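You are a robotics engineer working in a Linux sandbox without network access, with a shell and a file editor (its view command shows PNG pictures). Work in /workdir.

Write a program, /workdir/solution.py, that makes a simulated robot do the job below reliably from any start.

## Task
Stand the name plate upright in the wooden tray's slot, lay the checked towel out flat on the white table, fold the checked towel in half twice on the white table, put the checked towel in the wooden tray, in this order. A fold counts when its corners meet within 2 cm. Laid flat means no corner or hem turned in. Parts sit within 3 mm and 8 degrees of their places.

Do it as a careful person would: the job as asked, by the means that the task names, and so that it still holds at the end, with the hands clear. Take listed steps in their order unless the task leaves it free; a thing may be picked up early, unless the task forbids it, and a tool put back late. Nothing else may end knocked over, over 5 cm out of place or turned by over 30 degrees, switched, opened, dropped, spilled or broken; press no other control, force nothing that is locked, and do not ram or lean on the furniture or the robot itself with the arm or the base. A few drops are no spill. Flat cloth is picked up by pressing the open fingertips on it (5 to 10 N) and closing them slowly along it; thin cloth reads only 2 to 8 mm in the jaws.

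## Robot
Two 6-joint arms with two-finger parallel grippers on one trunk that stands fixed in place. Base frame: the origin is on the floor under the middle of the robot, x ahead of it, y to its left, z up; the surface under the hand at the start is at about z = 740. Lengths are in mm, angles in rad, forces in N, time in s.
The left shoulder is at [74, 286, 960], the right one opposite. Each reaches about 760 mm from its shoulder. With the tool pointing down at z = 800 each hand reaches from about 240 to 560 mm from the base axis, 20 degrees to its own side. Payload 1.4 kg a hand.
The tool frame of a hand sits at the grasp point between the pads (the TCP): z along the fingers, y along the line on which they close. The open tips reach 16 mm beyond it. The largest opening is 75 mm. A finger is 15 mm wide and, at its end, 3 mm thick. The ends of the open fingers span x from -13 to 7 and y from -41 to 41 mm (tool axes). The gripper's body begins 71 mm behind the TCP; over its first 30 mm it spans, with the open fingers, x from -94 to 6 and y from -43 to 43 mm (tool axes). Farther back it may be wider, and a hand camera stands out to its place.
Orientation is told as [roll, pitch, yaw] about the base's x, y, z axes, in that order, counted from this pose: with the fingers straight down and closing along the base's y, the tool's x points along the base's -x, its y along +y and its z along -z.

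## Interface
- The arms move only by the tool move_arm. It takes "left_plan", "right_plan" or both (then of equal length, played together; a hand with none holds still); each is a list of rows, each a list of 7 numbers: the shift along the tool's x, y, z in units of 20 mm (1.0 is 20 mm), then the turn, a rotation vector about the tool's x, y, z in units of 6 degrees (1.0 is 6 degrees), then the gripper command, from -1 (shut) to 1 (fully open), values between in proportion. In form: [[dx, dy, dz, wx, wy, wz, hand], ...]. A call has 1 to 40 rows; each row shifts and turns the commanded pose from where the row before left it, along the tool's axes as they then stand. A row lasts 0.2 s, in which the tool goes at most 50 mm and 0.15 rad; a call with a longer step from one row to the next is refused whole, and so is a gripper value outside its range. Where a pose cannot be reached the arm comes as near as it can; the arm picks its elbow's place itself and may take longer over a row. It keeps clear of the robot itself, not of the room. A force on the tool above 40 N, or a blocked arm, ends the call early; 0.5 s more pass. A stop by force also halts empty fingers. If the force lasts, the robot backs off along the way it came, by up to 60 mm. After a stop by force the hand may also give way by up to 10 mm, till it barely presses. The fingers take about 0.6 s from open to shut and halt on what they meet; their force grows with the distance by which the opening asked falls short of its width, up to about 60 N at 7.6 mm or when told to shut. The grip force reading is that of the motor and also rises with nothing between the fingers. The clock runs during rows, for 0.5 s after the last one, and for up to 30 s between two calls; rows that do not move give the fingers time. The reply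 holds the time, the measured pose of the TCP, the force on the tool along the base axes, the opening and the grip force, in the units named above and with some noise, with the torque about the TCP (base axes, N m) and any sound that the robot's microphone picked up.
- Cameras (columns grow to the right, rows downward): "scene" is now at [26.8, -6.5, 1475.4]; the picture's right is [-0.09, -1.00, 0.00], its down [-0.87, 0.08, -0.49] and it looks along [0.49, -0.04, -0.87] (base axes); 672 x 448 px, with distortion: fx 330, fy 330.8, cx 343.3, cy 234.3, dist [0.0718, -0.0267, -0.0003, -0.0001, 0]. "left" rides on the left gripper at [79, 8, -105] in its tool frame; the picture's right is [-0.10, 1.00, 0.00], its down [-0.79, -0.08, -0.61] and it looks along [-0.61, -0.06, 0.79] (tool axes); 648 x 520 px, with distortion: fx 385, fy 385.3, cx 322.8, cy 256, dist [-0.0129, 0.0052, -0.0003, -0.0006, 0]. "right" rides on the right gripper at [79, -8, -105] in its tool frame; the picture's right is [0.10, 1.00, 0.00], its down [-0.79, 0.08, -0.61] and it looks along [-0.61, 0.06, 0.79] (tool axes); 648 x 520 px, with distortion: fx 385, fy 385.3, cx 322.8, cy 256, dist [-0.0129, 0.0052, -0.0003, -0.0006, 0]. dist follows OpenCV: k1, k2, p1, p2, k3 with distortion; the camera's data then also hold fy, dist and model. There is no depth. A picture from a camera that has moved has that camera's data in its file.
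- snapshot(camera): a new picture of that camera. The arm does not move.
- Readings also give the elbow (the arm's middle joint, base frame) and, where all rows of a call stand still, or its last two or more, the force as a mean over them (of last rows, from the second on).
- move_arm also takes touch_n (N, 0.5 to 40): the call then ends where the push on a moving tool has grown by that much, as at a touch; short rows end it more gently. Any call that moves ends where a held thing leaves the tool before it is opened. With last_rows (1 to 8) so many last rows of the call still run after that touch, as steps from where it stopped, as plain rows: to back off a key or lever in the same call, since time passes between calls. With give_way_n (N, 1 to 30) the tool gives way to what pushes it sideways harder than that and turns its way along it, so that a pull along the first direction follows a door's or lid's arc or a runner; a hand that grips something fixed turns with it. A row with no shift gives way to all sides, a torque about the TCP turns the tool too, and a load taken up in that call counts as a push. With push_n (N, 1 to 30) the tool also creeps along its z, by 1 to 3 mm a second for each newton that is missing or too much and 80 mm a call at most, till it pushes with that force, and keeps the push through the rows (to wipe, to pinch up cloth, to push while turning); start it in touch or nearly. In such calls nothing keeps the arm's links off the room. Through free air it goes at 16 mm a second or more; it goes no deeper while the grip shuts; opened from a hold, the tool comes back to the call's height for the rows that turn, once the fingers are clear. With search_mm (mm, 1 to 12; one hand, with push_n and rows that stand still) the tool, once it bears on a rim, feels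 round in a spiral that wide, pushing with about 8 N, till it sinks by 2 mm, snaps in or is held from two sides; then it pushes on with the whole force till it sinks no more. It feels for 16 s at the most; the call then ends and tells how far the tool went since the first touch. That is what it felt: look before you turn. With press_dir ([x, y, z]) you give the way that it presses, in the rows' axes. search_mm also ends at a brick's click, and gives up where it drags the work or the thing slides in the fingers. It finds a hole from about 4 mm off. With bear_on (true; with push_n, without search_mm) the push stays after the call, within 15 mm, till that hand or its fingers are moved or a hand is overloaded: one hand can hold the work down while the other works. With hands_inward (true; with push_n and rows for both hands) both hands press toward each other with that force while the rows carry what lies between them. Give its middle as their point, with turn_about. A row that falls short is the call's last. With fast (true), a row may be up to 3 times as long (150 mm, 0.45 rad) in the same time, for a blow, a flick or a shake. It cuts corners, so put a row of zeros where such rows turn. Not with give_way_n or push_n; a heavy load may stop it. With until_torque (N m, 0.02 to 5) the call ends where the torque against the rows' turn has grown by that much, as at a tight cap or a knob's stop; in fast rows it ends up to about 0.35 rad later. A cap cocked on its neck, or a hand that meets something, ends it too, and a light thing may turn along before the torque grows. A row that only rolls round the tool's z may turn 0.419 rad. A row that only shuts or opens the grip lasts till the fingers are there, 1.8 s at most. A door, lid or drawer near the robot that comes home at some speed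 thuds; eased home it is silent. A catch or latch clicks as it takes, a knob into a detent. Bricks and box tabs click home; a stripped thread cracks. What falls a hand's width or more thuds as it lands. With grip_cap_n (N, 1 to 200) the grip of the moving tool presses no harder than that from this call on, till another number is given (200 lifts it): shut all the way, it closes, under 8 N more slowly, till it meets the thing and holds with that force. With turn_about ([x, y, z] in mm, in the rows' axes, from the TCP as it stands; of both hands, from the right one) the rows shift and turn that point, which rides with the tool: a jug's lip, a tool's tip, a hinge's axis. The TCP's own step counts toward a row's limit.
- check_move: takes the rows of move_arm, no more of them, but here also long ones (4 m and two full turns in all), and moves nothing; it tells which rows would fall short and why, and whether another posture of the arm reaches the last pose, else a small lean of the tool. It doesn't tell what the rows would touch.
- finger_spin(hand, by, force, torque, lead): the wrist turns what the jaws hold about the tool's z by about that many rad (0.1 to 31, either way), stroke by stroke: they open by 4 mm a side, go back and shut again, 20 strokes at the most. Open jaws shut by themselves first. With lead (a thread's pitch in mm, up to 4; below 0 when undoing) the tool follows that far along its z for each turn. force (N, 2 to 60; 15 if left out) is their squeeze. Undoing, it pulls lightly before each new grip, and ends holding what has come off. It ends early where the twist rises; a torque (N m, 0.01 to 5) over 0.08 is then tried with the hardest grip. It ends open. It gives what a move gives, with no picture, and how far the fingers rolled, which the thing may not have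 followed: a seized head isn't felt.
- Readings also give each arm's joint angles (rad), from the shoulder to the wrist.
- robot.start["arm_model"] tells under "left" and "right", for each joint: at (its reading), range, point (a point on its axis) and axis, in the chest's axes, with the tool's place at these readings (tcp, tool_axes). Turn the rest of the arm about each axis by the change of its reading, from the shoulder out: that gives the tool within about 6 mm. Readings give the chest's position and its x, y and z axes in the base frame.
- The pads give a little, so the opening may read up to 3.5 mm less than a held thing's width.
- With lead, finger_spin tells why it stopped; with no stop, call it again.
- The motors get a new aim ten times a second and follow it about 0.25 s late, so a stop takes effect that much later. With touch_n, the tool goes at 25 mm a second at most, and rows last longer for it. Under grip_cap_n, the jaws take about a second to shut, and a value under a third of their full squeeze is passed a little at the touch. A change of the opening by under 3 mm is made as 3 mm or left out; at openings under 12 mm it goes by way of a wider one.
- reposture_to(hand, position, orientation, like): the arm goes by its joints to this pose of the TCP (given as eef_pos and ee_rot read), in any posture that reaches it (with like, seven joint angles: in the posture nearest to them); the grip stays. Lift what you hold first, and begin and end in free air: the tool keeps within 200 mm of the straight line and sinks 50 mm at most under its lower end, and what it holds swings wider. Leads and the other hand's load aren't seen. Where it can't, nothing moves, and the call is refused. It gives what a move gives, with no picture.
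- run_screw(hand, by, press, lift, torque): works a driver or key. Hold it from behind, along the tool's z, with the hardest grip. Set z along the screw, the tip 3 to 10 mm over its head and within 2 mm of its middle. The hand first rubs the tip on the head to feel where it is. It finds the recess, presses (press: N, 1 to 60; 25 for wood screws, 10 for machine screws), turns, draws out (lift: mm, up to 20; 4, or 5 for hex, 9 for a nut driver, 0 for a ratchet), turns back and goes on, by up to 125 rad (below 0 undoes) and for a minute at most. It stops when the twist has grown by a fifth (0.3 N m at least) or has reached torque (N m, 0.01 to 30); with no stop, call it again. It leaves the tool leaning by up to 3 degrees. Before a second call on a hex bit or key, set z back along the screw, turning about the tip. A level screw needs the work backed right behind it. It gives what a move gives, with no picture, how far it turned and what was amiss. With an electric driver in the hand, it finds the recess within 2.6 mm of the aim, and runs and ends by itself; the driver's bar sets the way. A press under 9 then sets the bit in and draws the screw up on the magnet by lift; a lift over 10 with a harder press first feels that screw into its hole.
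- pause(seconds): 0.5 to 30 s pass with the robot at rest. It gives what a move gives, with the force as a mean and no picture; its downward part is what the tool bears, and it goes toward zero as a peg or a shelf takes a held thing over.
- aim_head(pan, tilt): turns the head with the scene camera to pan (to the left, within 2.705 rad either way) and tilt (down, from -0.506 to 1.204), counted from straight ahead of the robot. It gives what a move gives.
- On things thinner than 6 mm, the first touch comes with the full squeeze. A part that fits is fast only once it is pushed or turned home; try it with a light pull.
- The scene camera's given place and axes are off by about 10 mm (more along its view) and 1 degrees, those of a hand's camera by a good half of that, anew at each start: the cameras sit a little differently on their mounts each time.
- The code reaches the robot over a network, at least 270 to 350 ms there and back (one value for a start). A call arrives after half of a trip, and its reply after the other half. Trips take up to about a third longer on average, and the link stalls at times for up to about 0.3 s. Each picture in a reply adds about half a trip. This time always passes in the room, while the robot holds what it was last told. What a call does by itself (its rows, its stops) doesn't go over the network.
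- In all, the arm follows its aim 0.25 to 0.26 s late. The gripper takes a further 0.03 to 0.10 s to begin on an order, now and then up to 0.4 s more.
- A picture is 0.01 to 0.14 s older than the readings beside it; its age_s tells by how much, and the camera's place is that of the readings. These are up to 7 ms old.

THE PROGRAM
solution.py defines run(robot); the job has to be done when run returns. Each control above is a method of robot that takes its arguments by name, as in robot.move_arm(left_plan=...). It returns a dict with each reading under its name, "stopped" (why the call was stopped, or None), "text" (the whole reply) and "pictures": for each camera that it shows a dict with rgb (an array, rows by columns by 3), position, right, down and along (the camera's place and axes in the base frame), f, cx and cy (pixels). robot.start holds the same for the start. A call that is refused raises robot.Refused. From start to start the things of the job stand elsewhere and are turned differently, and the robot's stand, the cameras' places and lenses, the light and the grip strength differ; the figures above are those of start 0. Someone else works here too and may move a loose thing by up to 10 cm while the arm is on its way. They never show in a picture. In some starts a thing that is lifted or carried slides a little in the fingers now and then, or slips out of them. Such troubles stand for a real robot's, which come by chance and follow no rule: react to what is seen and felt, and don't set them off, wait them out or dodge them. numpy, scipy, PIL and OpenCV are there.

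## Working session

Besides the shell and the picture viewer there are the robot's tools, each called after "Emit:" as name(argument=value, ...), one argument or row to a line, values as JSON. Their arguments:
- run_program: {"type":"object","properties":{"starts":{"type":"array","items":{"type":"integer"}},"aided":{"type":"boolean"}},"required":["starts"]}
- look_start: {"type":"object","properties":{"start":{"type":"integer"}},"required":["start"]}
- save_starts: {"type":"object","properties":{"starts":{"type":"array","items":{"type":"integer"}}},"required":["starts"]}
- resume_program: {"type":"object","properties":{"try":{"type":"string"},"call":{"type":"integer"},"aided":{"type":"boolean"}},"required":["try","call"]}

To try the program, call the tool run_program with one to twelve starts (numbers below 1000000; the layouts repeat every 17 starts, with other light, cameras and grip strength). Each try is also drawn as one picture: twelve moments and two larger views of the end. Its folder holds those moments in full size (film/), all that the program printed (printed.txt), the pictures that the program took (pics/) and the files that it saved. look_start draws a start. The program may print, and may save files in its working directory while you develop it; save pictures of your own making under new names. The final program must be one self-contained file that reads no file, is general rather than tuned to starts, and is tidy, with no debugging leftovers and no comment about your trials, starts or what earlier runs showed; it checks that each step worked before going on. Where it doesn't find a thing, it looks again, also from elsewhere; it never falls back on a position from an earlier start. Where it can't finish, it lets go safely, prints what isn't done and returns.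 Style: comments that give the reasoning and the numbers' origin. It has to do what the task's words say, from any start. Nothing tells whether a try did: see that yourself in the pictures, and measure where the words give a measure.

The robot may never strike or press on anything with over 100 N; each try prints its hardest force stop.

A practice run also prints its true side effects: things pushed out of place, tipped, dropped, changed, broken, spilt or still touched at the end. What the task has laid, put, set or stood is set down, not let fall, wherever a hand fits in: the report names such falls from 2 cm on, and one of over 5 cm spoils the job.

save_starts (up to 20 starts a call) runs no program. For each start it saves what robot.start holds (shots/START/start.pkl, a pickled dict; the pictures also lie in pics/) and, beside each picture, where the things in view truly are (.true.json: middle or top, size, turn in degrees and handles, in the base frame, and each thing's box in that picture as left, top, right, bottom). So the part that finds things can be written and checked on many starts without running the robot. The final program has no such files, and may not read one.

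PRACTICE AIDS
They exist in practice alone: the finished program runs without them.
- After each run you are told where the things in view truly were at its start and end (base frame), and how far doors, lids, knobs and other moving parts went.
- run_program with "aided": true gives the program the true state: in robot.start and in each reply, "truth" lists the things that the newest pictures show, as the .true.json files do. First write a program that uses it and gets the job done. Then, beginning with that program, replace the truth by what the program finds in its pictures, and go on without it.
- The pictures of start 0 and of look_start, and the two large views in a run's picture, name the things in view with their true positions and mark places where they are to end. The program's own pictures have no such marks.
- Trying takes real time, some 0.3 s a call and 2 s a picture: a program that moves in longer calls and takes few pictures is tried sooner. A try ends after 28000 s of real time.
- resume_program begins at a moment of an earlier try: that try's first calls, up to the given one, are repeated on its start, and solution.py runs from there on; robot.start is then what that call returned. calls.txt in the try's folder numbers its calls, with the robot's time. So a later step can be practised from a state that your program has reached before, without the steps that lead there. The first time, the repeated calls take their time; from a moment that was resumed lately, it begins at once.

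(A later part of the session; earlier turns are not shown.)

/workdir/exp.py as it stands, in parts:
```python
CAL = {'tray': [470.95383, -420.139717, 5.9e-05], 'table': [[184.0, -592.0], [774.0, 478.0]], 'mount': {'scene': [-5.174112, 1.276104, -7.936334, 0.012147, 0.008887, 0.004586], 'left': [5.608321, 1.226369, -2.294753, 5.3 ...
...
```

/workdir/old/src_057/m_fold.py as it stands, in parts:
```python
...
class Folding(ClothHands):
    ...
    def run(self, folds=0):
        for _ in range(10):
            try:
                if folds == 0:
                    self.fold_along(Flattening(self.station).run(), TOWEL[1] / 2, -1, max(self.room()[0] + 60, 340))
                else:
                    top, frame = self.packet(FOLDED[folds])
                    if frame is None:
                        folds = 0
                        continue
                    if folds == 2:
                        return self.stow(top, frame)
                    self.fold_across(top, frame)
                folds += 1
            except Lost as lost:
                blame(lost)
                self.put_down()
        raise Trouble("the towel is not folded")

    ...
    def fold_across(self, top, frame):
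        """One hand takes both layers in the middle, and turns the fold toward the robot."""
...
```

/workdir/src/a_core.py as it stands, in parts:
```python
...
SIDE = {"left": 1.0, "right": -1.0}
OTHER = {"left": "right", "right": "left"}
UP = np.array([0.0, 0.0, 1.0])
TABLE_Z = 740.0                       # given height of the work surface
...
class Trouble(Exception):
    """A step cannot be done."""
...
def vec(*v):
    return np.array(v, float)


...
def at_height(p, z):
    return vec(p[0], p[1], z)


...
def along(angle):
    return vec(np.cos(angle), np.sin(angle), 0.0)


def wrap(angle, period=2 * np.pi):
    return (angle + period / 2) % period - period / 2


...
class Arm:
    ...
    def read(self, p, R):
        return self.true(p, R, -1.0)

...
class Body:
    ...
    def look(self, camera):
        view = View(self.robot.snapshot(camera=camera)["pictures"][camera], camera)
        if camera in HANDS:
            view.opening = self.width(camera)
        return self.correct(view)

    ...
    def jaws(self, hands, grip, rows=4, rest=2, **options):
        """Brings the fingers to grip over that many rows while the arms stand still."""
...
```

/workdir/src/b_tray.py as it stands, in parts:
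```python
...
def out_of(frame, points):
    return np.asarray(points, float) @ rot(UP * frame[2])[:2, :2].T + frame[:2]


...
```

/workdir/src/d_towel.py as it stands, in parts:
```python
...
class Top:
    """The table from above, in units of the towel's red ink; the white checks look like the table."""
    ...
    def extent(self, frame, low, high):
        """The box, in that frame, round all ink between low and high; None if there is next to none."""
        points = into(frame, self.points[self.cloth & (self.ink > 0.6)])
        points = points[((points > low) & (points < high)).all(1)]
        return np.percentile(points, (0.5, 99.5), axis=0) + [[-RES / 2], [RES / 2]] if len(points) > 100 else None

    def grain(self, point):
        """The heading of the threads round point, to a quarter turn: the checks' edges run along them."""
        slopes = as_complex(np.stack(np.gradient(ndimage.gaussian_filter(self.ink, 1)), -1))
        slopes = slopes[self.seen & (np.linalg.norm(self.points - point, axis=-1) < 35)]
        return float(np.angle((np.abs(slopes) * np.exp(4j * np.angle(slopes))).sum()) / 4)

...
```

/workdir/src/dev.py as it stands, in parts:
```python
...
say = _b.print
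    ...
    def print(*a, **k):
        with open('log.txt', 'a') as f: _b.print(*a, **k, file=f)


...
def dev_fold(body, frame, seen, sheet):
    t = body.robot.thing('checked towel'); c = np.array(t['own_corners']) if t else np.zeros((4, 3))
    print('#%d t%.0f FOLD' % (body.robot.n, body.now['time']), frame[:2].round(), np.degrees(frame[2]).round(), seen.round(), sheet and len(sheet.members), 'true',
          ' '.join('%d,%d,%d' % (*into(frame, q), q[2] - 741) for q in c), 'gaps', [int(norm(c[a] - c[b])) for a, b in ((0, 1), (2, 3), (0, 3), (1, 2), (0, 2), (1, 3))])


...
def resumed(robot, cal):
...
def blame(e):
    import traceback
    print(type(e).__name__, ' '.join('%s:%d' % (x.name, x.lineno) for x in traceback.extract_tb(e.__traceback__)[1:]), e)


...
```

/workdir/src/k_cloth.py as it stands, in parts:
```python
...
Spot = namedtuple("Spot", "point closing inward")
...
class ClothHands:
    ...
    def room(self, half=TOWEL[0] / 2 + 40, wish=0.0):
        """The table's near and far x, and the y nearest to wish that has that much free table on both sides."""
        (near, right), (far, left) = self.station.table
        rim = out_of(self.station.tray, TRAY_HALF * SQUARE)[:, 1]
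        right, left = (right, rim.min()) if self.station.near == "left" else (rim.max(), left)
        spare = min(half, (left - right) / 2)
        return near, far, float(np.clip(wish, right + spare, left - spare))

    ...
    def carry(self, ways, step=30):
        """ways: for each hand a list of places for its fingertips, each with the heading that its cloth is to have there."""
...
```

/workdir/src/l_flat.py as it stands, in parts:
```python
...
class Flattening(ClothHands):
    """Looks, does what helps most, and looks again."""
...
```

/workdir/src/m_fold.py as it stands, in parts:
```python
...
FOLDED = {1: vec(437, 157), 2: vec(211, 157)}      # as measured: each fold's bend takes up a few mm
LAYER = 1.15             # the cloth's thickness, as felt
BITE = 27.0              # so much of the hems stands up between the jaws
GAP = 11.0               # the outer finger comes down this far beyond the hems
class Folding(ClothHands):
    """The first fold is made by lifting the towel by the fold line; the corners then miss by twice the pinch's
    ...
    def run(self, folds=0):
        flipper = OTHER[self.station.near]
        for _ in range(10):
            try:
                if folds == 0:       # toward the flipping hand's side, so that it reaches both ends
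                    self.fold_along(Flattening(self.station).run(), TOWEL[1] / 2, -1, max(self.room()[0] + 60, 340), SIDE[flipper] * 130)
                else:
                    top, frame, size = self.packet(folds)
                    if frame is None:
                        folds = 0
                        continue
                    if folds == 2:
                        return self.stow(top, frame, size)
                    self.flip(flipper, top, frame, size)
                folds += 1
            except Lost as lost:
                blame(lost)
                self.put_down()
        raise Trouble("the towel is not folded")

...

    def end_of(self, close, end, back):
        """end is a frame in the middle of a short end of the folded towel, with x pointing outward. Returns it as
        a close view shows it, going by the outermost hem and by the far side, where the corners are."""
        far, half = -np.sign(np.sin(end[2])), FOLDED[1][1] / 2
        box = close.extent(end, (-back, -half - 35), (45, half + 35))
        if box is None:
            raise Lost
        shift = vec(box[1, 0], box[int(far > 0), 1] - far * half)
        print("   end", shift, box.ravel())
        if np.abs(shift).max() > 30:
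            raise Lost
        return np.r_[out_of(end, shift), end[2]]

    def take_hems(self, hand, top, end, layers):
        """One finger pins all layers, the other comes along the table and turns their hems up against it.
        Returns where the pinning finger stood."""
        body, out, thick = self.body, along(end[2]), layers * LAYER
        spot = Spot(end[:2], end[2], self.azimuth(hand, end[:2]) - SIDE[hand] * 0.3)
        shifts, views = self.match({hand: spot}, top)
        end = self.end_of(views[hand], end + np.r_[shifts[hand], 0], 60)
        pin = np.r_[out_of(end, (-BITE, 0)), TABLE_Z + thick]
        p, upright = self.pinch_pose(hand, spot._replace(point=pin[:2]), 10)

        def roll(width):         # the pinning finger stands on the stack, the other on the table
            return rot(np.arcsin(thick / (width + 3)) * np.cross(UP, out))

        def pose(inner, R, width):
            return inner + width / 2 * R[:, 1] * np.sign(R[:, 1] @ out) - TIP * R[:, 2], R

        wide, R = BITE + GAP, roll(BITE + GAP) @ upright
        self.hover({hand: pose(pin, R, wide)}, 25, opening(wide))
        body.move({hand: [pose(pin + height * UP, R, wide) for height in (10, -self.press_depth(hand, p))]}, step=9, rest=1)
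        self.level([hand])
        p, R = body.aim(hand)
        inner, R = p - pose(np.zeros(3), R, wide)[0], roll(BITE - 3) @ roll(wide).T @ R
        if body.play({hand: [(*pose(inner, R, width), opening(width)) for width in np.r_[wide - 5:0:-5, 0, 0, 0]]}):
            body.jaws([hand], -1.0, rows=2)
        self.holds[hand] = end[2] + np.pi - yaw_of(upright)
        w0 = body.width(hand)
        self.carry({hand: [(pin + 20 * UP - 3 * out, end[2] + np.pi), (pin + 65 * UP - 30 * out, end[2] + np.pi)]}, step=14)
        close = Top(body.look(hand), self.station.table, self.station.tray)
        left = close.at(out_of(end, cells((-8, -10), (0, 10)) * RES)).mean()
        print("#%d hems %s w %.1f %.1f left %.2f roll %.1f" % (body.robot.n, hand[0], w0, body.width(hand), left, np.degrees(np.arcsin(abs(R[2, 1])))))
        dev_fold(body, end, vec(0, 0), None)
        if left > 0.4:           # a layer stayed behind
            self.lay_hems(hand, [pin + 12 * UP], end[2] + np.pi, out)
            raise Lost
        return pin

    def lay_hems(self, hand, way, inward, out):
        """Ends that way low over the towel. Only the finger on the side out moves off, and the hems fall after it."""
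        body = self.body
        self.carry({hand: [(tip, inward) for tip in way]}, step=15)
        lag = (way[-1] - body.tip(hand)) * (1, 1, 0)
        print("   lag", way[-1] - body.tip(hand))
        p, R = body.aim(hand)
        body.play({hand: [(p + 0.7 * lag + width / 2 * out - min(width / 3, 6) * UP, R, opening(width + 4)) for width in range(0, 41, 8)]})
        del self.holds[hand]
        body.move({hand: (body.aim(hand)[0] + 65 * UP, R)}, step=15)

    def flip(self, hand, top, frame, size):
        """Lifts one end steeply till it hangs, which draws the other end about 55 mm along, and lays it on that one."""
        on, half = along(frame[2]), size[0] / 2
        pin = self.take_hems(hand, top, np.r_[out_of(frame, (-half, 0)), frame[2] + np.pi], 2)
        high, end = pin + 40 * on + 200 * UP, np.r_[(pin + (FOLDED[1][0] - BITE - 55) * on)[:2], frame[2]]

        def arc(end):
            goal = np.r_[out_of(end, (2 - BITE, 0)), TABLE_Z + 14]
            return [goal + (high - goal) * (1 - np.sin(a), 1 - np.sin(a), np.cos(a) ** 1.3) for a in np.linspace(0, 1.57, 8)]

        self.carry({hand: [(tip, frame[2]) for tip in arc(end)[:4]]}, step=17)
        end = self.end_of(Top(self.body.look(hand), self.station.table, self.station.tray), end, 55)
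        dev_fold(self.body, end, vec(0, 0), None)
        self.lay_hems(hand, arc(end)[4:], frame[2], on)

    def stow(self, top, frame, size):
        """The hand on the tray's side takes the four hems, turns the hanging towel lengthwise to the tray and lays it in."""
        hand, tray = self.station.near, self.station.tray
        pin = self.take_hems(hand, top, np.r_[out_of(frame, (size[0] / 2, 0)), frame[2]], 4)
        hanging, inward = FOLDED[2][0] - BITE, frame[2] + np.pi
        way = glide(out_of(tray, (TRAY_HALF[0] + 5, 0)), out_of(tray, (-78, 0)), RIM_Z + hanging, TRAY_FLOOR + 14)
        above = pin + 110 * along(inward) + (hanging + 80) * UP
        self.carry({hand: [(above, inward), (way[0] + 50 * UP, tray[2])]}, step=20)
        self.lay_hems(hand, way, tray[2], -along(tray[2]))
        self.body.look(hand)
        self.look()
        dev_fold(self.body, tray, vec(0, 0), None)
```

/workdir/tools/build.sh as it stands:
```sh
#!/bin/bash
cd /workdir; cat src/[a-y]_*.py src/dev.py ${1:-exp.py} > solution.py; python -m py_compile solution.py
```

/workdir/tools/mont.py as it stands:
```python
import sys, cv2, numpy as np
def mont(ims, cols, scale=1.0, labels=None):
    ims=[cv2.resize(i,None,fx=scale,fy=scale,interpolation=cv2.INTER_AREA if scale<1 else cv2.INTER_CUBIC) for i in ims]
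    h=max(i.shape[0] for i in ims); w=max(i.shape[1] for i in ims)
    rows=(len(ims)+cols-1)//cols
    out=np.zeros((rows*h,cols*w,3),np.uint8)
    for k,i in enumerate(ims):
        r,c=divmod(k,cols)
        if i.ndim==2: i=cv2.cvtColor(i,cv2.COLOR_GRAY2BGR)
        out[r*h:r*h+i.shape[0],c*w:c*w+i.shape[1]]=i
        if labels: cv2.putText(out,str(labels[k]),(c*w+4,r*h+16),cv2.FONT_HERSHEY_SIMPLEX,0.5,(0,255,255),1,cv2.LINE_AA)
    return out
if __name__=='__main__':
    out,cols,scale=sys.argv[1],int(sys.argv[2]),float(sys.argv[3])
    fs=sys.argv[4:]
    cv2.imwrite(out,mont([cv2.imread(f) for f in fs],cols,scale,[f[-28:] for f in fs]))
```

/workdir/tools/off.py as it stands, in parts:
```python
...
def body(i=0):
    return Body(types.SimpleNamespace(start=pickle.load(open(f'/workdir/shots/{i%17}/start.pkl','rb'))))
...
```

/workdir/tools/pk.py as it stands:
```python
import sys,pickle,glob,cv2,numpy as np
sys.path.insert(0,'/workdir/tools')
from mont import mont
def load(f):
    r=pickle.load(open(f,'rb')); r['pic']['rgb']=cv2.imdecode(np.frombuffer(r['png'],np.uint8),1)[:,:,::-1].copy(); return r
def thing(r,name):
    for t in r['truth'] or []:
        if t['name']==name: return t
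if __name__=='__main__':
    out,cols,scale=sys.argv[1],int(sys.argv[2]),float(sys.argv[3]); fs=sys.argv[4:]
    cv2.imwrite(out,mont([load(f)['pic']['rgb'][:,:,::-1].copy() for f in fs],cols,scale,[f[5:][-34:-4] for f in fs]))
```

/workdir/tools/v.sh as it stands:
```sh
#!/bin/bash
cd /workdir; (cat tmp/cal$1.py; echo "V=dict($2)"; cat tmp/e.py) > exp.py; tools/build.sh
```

```bash
cd /workdir; ls runs/074_start5 runs/074_start5/film; python tools/pk.py tmp/a.png 3 0.8 runs/074_start5/s0*.pkl
```

```text
runs/074_start5:
cal.pkl
calls.txt
film
film.png
log.txt
pics
printed.txt
s002_scene.pkl
s004_left.pkl
s006_left.pkl
s012_left.pkl
s014_left.pkl
s019_scene.pkl
solution.py

runs/074_start5/film:
00_338s.png
01_338s.png
02_338s.png
03_338s.png
04_340s.png
05_340s.png
06_362s.png
07_362s.png
08_375s.png
09_375s.png
10_375s.png
11_375s.png
```

View /workdir/tmp/a.png

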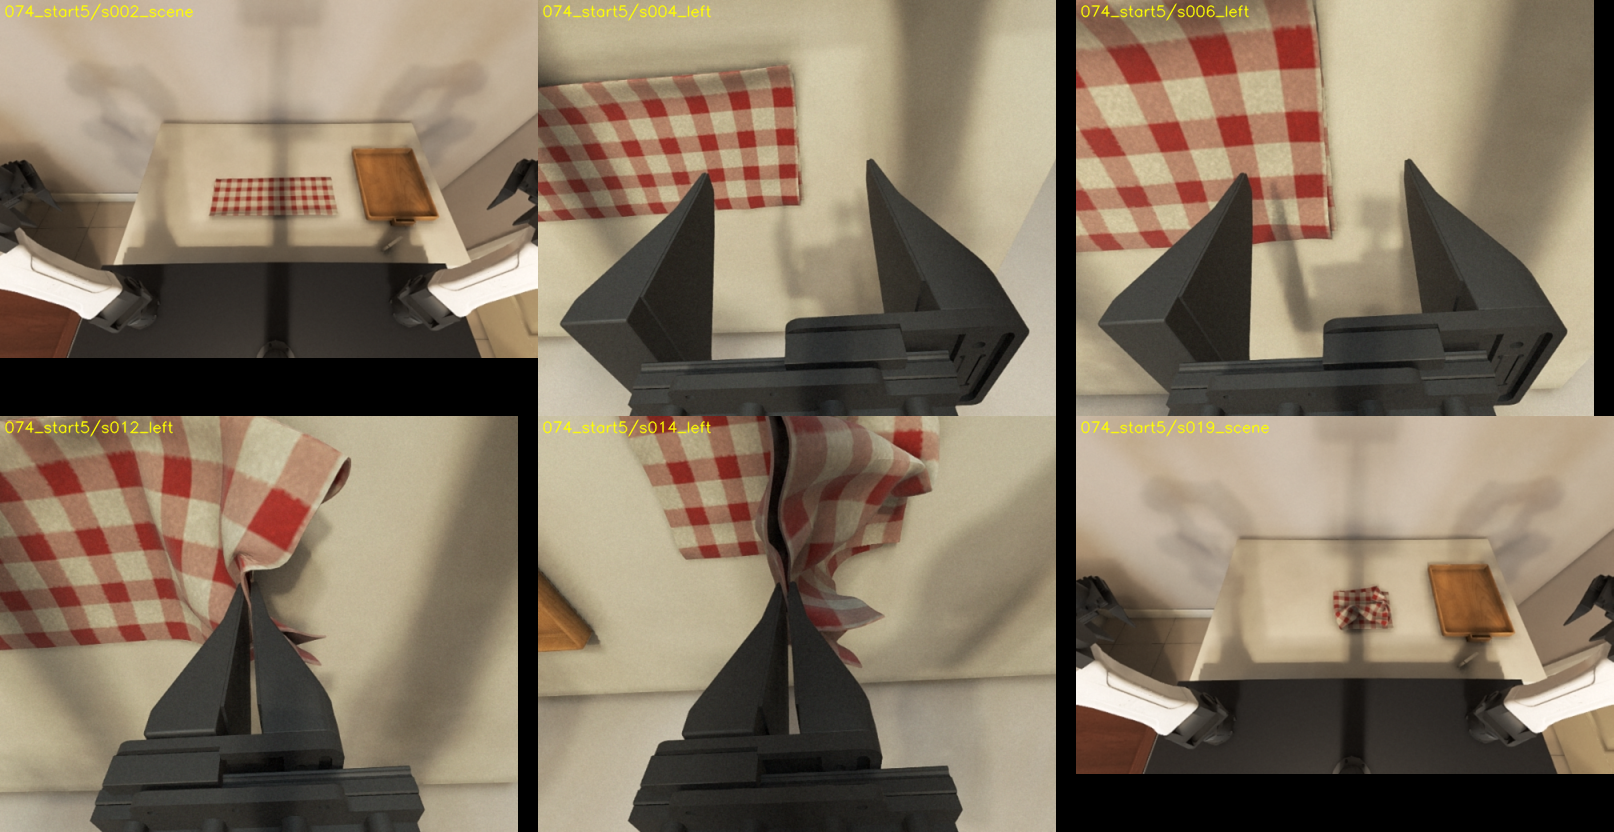

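```bash
cd /workdir; cat runs/070_start5/printed.txt | cut -c1-250; cat runs/070_start5/log.txt | head -20; grep -n "^V=" runs/070_start5/solution.py; python tools/pk.py tmp/a.png 4 0.6 runs/070_start5/s0*.pkl
```

```text
w 2.7
up 14 1,-163,196 -1,-165,193 -3,166,0 3,161,2 max 384 top 201.0 [491.   4.] w [51.9, 2.7]
up 15 1,-163,196 -1,-165,193 -3,166,0 3,161,2 max 384 top 201.0 [491.   4.] w [51.9, 2.7]
low [491.  168.5 742. ] [ 431.7 -151.3  937.4]
over 17 -3,2,16 -8,-6,24 3,3,0 9,0,2 max 29 top 27.0 [484. 166.] w [51.9, 2.7]
open 19 -5,3,3 -4,-4,5 1,3,0 8,-2,0 max 14 top 19.0 [486. 167.] w [51.9, 56.2]
free 21 -5,3,3 -4,-4,5 1,3,0 7,-2,0 max 14 top 19.0 [486. 167.] w [51.9, 56.2]
{'bite': 24} #24 t377 FOLD [421.  59.] 90.0 [210. 158.] 20 true 110,-59,3 103,-60,5 110,-66,0 105,-72,0 gaps [7, 7, 14, 10, 7, 13]
   offset [0. 0.] 0.98 240
   offset [2. 0.] 0.98 70
   level r 0.12
   level r 0.04
  settle r 11 1.4
#24 t377 FOLD [421.  59.] 90.0 [210. 158.] 20 true 110,-59,3 103,-60,5 110,-66,0 105,-72,0 gaps [7, 7, 14, 10, 7, 13]
1982:V=dict(bite=24)
```

View /workdir/tmp/a.png

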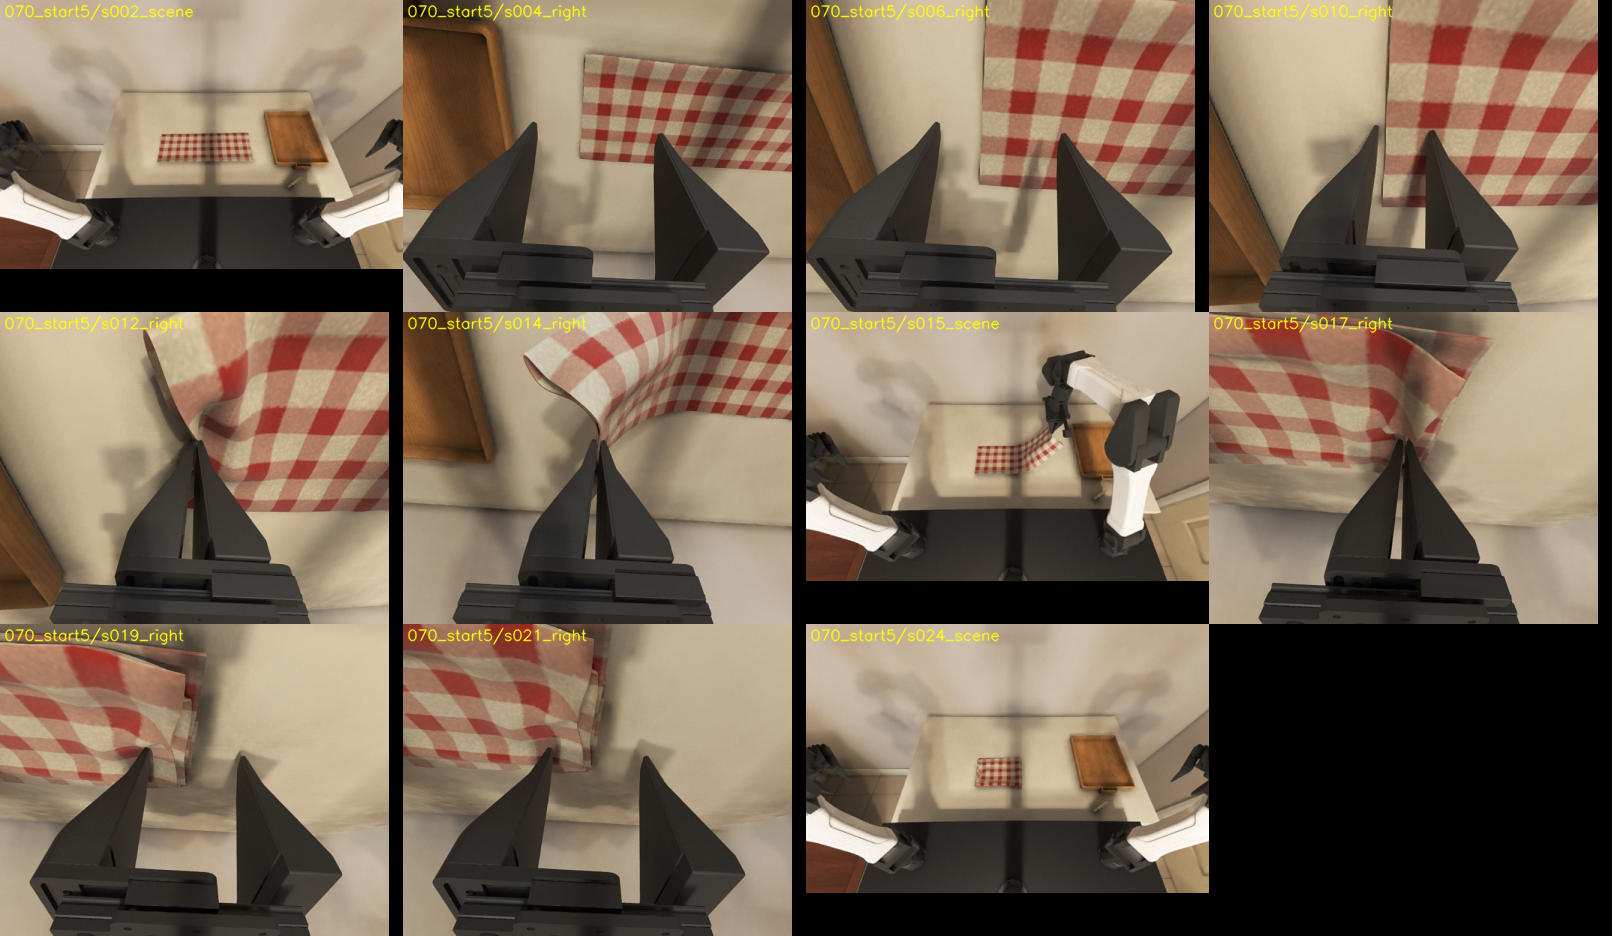

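```bash
cd /workdir; cat runs/069_start5/printed.txt | cut -c1-200; sed -n '/^V=/,$p' runs/069_start5/solution.py | tail -32; python tools/pk.py tmp/a.png 5 0.55 runs/069_start5/s0*.pkl
```

```text
w 7.4
hang 18 18,9,40 1,18,31 -9,-14,447 -9,-14,465 max 435 top 465.0 [460. 247.] w [7.4, 52.3]
half 20 10,129,0 -2,138,0 -4,-135,204 -4,-132,217 max 346 top 217.0 [478.  68.] w [7.4, 52.3]
low [482.  201.5 741. ] [422.6 -89.3 930.2]
over 22 23,-5,0 11,5,0 -20,-2,14 -14,2,26 max 45 top 38.0 [472. 203.] w [7.4, 52.3]
open 24 23,-10,0 12,0,0 -22,1,0 -14,7,13 max 47 top 29.0 [471. 208.] w [55.8, 52.3]
free 26 23,-10,0 12,0,0 -22,1,0 -13,7,9 max 47 top 31.0 [472. 208.] w [55.8, 52.3]
end 29 23,-10,0 12,0,0 -22,1,0 -13,7,9 max 47 top 31.0 [472. 208.] w [55.8, 52.3]
w 7.8
hang 44 38,57,0 27,68,0 -28,-63,226 -38,-63,256 max 295 top 256.0 [460. 136.] w [3.1, 52.3]
hang 45 38,57,0 27,68,0 -28,-63,226 -38,-63,256 max 295 top 256.0 [460. 136.] w [3.1, 52.3]
down 47 39,-33,1 29,-21,0 -31,28,19 -37,26,50 max 108 top 50.0 [465. 254.] w [3.1, 52.3]
free 50 43,-54,1 33,-42,0 -43,50,0 -33,45,11 max 135 top 27.0 [461. 274.] w [56.2, 52.3]
{'bite': 40} #52 t423 FOLD [425. 178.] -69.0 [265. 187.] 26 true -10,88,1 -25,83,0 -139,46,0 -131,53,11 gaps [15, 15, 126, 120, 135, 110]
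    q,R=b.aim(hand); n=int(J/6)
    b.play({hand:[(q-asym*min(k/n,1)*J/2*o,R,opening(J*max(1-k/n,0))) for k in range(1,n+4)]})
    w=b.width(hand); b.look(hand)
    f.holds[hand]=Hold(0.0,0.0)
    return p-asym*J/2*o,R,w
def run(robot):
    r,s=resumed(robot,CAL); f=Folding(s); b=s.body; hand='left'
    try:
        top=f.look(); frame,seen=top.sheets()[0].outline(); frame[2]=wrap(frame[2],np.pi/2); BITE=V.get('bite',40)
        p,R,w=edge_grip(f,hand,top,out_of(frame,(V.get('v',0),217)),frame[2]+rad(90),BITE); say('w',w)
        ahead=yaw_of(R); point=p[:2]
        x=420; L=440-BITE; Y=V.get('y',200); T=TABLE_Z
        f.carry({hand:[(at_height(point,T+60),ahead),(vec(x,60,T+330),0.0),(vec(x,Y,T+L+25),0.0)]},step=30); b.now=r.pause(seconds=1.0); G(b,'hang')
        way=[vec(x,Y-a,T+z) for a,z in V.get('down',[(60,L-25),(290,L-215)])]
        f.carry({hand: [(tip, 0.0) for tip in way]}, step=20); G(b,'half'); 
        t=b.robot.thing('checked towel'); c=np.array(t['own_corners']); low=c[np.argsort(c[:,2])[:2]].mean(0); say('low',low,b.tip(hand))
        end=vec(low[0]-80+V.get('dx',0),low[1]-V.get('short',32),T+14); start=way[-1]
        arc=[vec(start[0]+(end[0]-start[0])*k,start[1]+(end[1]-start[1])*np.sin(k*np.pi/2)**V.get('e',1.0),end[2]+(start[2]-end[2])*np.cos(k*np.pi/2)**V.get('g',1.3)) for k in np.linspace(0,0.999,8)[1:]]
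        f.carry({hand: [(tip, 0.0) for tip in arc]}, step=15); G(b,'over',hand)
        p,R=b.aim(hand); b.play({hand:[(p+vec(0,k*4,-min(k,2)*3),R,opening(8+k*8)) for k in range(1,7)]}); G(b,'open',hand)
        p,R=b.aim(hand); b.move({hand:(p+50*UP,R)},step=15); f.holds={}; G(b,'free',hand)
        top,frame=f.packet(FOLDED[2]); G(b,'end')
        frame,seen=top.sheets()[0].outline(); frame[2]=wrap(frame[2],np.pi/2); 
        t=b.robot.thing('checked towel'); c=np.array(t['own_corners'])
        p,R,w=edge_grip(f,hand,top,vec(frame[0],c[:,1].max()),frame[2]+rad(90),V.get('bite2',44),thick=7); say('w',w)
        point=p[:2]
        f.carry({hand:[(at_height(point,T+60),0),(vec(x,point[1]-100,T+230),0.0)]},step=20); G(b,'hang',hand); G(b,'hang')
        f.carry({hand:[(tip,0) for tip in glide(vec(x,point[1]-100),vec(x,point[1]+110),T+195,T+16)]},step=20); G(b,'down',hand)
        p,R=b.aim(hand); b.play({hand:[(p+vec(0,k*4,-min(k,2)*3),R,opening(8+k*8)) for k in range(1,7)]})
        p,R=b.aim(hand); b.move({hand:(p+50*UP,R)},step=15); f.holds={}; G(b,'free',hand); f.packet(FOLDED[2])
    except Exception as e: blame(e); say(repr(e))
    say(V,open('log.txt').read().split('\n')[-2])
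```

View /workdir/tmp/a.png

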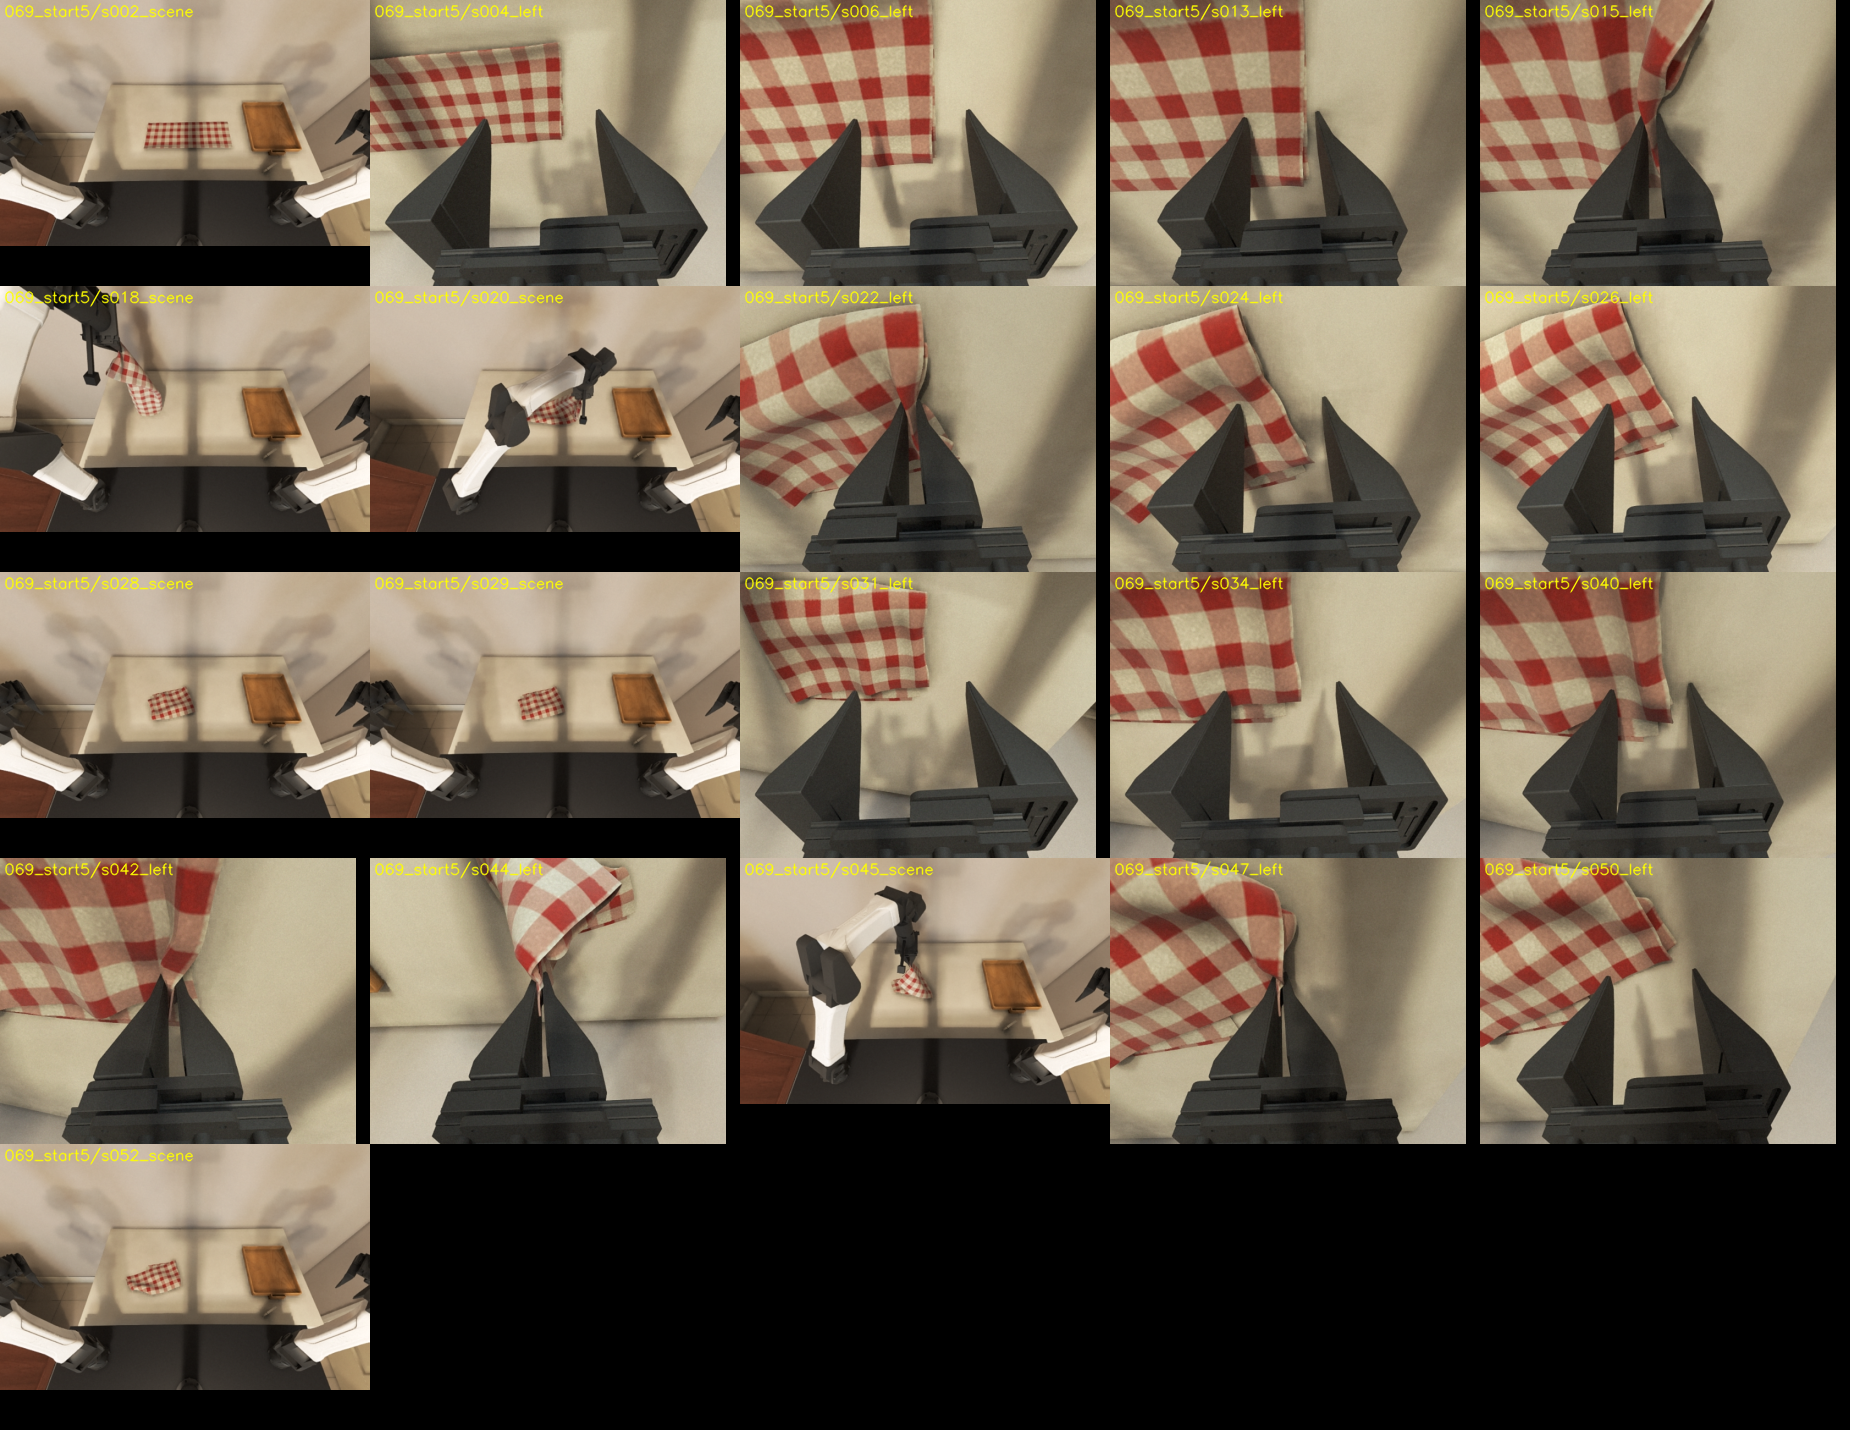

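```bash
cd /workdir; python - <<'E'
M='src/m_fold.py'; s=open(M).read()
a=s.index('    def flip('); b=s.index('    def stow(')
s=s[:a]+'''    def fold_across(self, top, frame, size):
        """Hangs the towel by one end and lays it down in a U. The held end lands the way it lay, which undoes the grip's creases."""
        hand, length = self.station.near, FOLDED[1][0] - BITE
        pin = self.take_hems(hand, top, np.r_[out_of(frame, (size[0] / 2, 0)), frame[2]], 2)
        near, _, y = self.room(85, SIDE[hand] * 130)
        end = vec(max(near + 115, 380), y, SIDE[hand] * np.pi / 2)
        out, inward, home = along(end[2]), end[2] + np.pi, at_height(end, TABLE_Z)
        way = [pin + 130 * along(frame[2] + np.pi) + 300 * UP] + [home - back * out + (length + up) * UP for back, up in V.get('way', ((0, 25), (60, -25), (290, -215)))]
        self.carry({hand: [(tip, inward) for tip in way[:2]]}, step=25)
        self.body.jaws([hand], -1.0, rows=1, rest=3)
        dev_look(self.body, end)
        self.carry({hand: [(tip, inward) for tip in way[2:]]}, step=20)
        dev_look(self.body, end)

        def arc(end):
            goal = np.r_[out_of(end, (2 - BITE, 0)), TABLE_Z + 14]
            return [goal + (way[-1] - goal) * (1 - np.sin(a), 1 - np.sin(a), np.cos(a) ** 1.3) for a in np.linspace(0, 1.57, 8)]

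        self.carry({hand: [(tip, inward) for tip in arc(end)[1:4]]}, step=17)
        close = Top(self.body.look(hand), self.station.table, self.station.tray)
        end = self.end_of(close, self.end_of(close, end, 55, 60), 55, 30)
        dev_fold(self.body, end, vec(0, 0), None)
        self.lay_hems(hand, arc(end)[4:], end[2] + np.pi, along(end[2]))

'''+s[b:]
s=s.replace('''        flipper = OTHER[self.station.near]
''','').replace('''       # toward the flipping hand's side, so that it reaches both ends''','').replace(', SIDE[flipper] * 130','').replace('self.flip(flipper, top','self.fold_across(top')
a=s.index('    def end_of('); b=s.index('    def take_hems(')
s=s[:a]+'''    def end_of(self, close, end, back, slack):
        """end is a frame in the middle of a short end of the folded towel, with x pointing outward. Returns it as
        a close view shows it, going by the outermost hem and by the far side, where the corners are."""
        far, half = -np.sign(np.sin(end[2])), FOLDED[1][1] / 2
        end = end + (0, 0, wrap(close.grain(out_of(end, (-25, far * 35))) - end[2], np.pi / 2))
        box = close.extent(end, (-back, -half - slack), (slack + 15, half + slack))
        if box is None:
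            raise Lost
        shift = vec(box[1, 0], box[int(far > 0), 1] - far * half)
        print("   end", shift, box.ravel(), np.degrees(end[2]).round(1))
        if np.abs(shift).max() > slack - 3:
            raise Lost
        return np.r_[out_of(end, shift), end[2]]

'''+s[b:]
s=s.replace('''end + np.r_[shifts[hand], 0], 60)''','''end + np.r_[shifts[hand], 0], 60, 30)
        out = along(end[2])''').replace('body, out, thick = self.body, along(end[2]), layers * LAYER','body, thick = self.body, layers * LAYER').replace('spot._replace(point=pin[:2])','Spot(pin[:2], end[2], spot.inward)')
s=s.replace('BITE = 27.0 ','BITE = 24.0 ').replace('roll(BITE - 3)','roll(BITE)')
s=s.replace('''(pin + 20 * UP - 3 * out, end[2] + np.pi), (pin + 65 * UP - 30 * out, end[2] + np.pi)''','''(pin + 20 * UP - 3 * out, end[2] + np.pi), (pin + 65 * UP - 25 * out, end[2] + np.pi)''')
s=s.replace('''        lag = (way[-1]''','''        body.look(hand)
        lag = (way[-1]''')
open(M,'w').write(s)
open('src/dev.py','a').write('''

V = {}


def dev_look(body, frame):
    body.look('scene'); dev_fold(body, frame, vec(0, 0), None)
''')
E
cat > tmp/e.py <<'E'
def run(robot):
    r,s=resumed(robot,CAL); f=Folding(s)
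    globals().update(V.get('G',{}))
    try: f.run(V.get('folds',1)); say('done',s.body.now['time'])
    except Exception as e: blame(e); say('not done', repr(e))
    say(''.join(l for l in open('log.txt') if 'offset' not in l)[-2500:])
def _stop(self): raise Trouble('flatten')
Flattening.run=_stop
E
tools/v.sh 57_5 "folds=1"; python -c "import solution"
```

```text
(no output)
```

Emit:
resume_program(
  try="057_start5",
  call=152,
  aided=true,
)

```text
start 5: the program ran to its end; ended at 423 s after 43 calls; force stops 0; side effects: none; picture: runs/075_start5/film.png
truly, at the start (base frame, mm): name plate middle [238.0, -357.0, 768.0], turned -58.0 degrees; checked towel middle [447.0, 238.0, 759.0], its own corners [[408.0, 245.0, 741.0], [339.0, 164.0, 770.0], [445.0, 144.0, 741.0], [608.0, 287.0, 741.0]], 30% lying open; white table top [480.0, -55.0, 740.0], turned -90.0 degrees; linen tray top [470.0, -420.0, 746.0], turned -90.0 degrees; wooden tray middle [461.0, -420.0, 755.0], turned -90.0 degrees
truly, at the end (base frame, mm): name plate middle [238.0, -357.0, 768.0], turned -58.0 degrees; checked towel middle [525.0, -395.0, 762.0], its own corners [[383.0, -471.0, 749.0], [380.0, -467.0, 747.0], [478.0, -408.0, 747.0], [547.0, -428.0, 748.0]], 27% lying open; white table top [480.0, -55.0, 740.0], turned -90.0 degrees; linen tray top [470.0, -420.0, 746.0], turned -90.0 degrees; wooden tray middle [461.0, -420.0, 755.0], turned -90.0 degrees
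done 422.7
#2 t340 FOLD [426.   4.] -90.0 [434. 158.] 44 true 217,72,1 216,69,0 -217,63,0 -212,69,2 gaps [3, 8, 430, 434, 435, 429]
   end [ 3.8 -2.3] [-60.6 -74.    3.8  76.2] -88.4
   level r 0.11
   level r 0.06
#12 hems r w 6.2 2.3 left 0.26 roll 4.0
#12 t356 FOLD [ 428. -217.] -88.0 [0. 0.] None true -25,57,50 -20,54,63 -415,66,0 -407,74,1 gaps [14, 10, 386, 399, 393, 393]
#15 t362 FOLD [ 380. -130.] -90.0 [0. 0.] None true 37,33,447 40,31,453 22,75,18 -22,49,18 gaps [7, 51, 433, 437, 431, 439]
#17 t368 FOLD [ 380. -130.] -90.0 [0. 0.] None true -261,56,201 -258,53,214 -6,65,0 -21,50,0 gaps [13, 21, 312, 330, 324, 318]
   end [-12.6 -11.5] [-55.7 -57.2 -12.6  67. ] -98.4
   end [-0.4 -0.5] [-55.8 -49.2  -0.4  78. ] -99.6
#19 t372 FOLD [ 370. -115.] -100.0 [0. 0.] None true -120,54,121 -97,53,136 -4,75,0 -17,57,0 gaps [27, 21, 158, 166, 168, 158]
   lag [-3.2 -2.8 -5.3]
#25 t383 FOLD [382.  -8.] -93.0 [210. 169.] 17 true 90,62,3 110,55,4 110,74,1 96,58,0 gaps [20, 20, 7, 19, 22, 14]
   end [9.4 9. ] [-60.4 -72.    9.4  87.5] -91.6
   level r 0.08
#34 hems r w 2.7 2.3 left 0.00 roll 9.8
#34 t398 FOLD [ 387. -118.] -92.0 [0. 0.] None true -49,48,72 -44,43,75 -28,58,65 -12,46,0 gaps [8, 67, 81, 24, 24, 81]
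   lag [-3.6 -2.  -0.5]
#43 t423 FOLD [ 470. -422.] -0.0 [0. 0.] None true -87,-49,8 -90,-45,6 7,13,6 76,-6,7 gaps [5, 71, 169, 114, 114, 171]
```

```bash
cd /workdir; python tools/pk.py tmp/a.png 5 0.55 runs/075_start5/s0{06,12,15,17,19,21,25,29,34,37,41,43}*.pkl 2>&1 | tail -1; ls runs/075_start5/*.pkl | xargs -n1 basename | tr '\n' ' '; python tools/pk.py tmp/a.png 5 0.58 $(ls runs/075_start5/s0*.pkl | tail -n +3)
```

```text
FileNotFoundError: [Errno 2] No such file or directory: 'runs/075_start5/s037*.pkl'
cal.pkl s002_scene.pkl s004_right.pkl s006_right.pkl s012_right.pkl s015_scene.pkl s017_scene.pkl s019_right.pkl s021_right.pkl s025_scene.pkl s027_right.pkl s029_right.pkl s034_right.pkl s038_right.pkl s041_right.pkl s043_scene.pkl 
```

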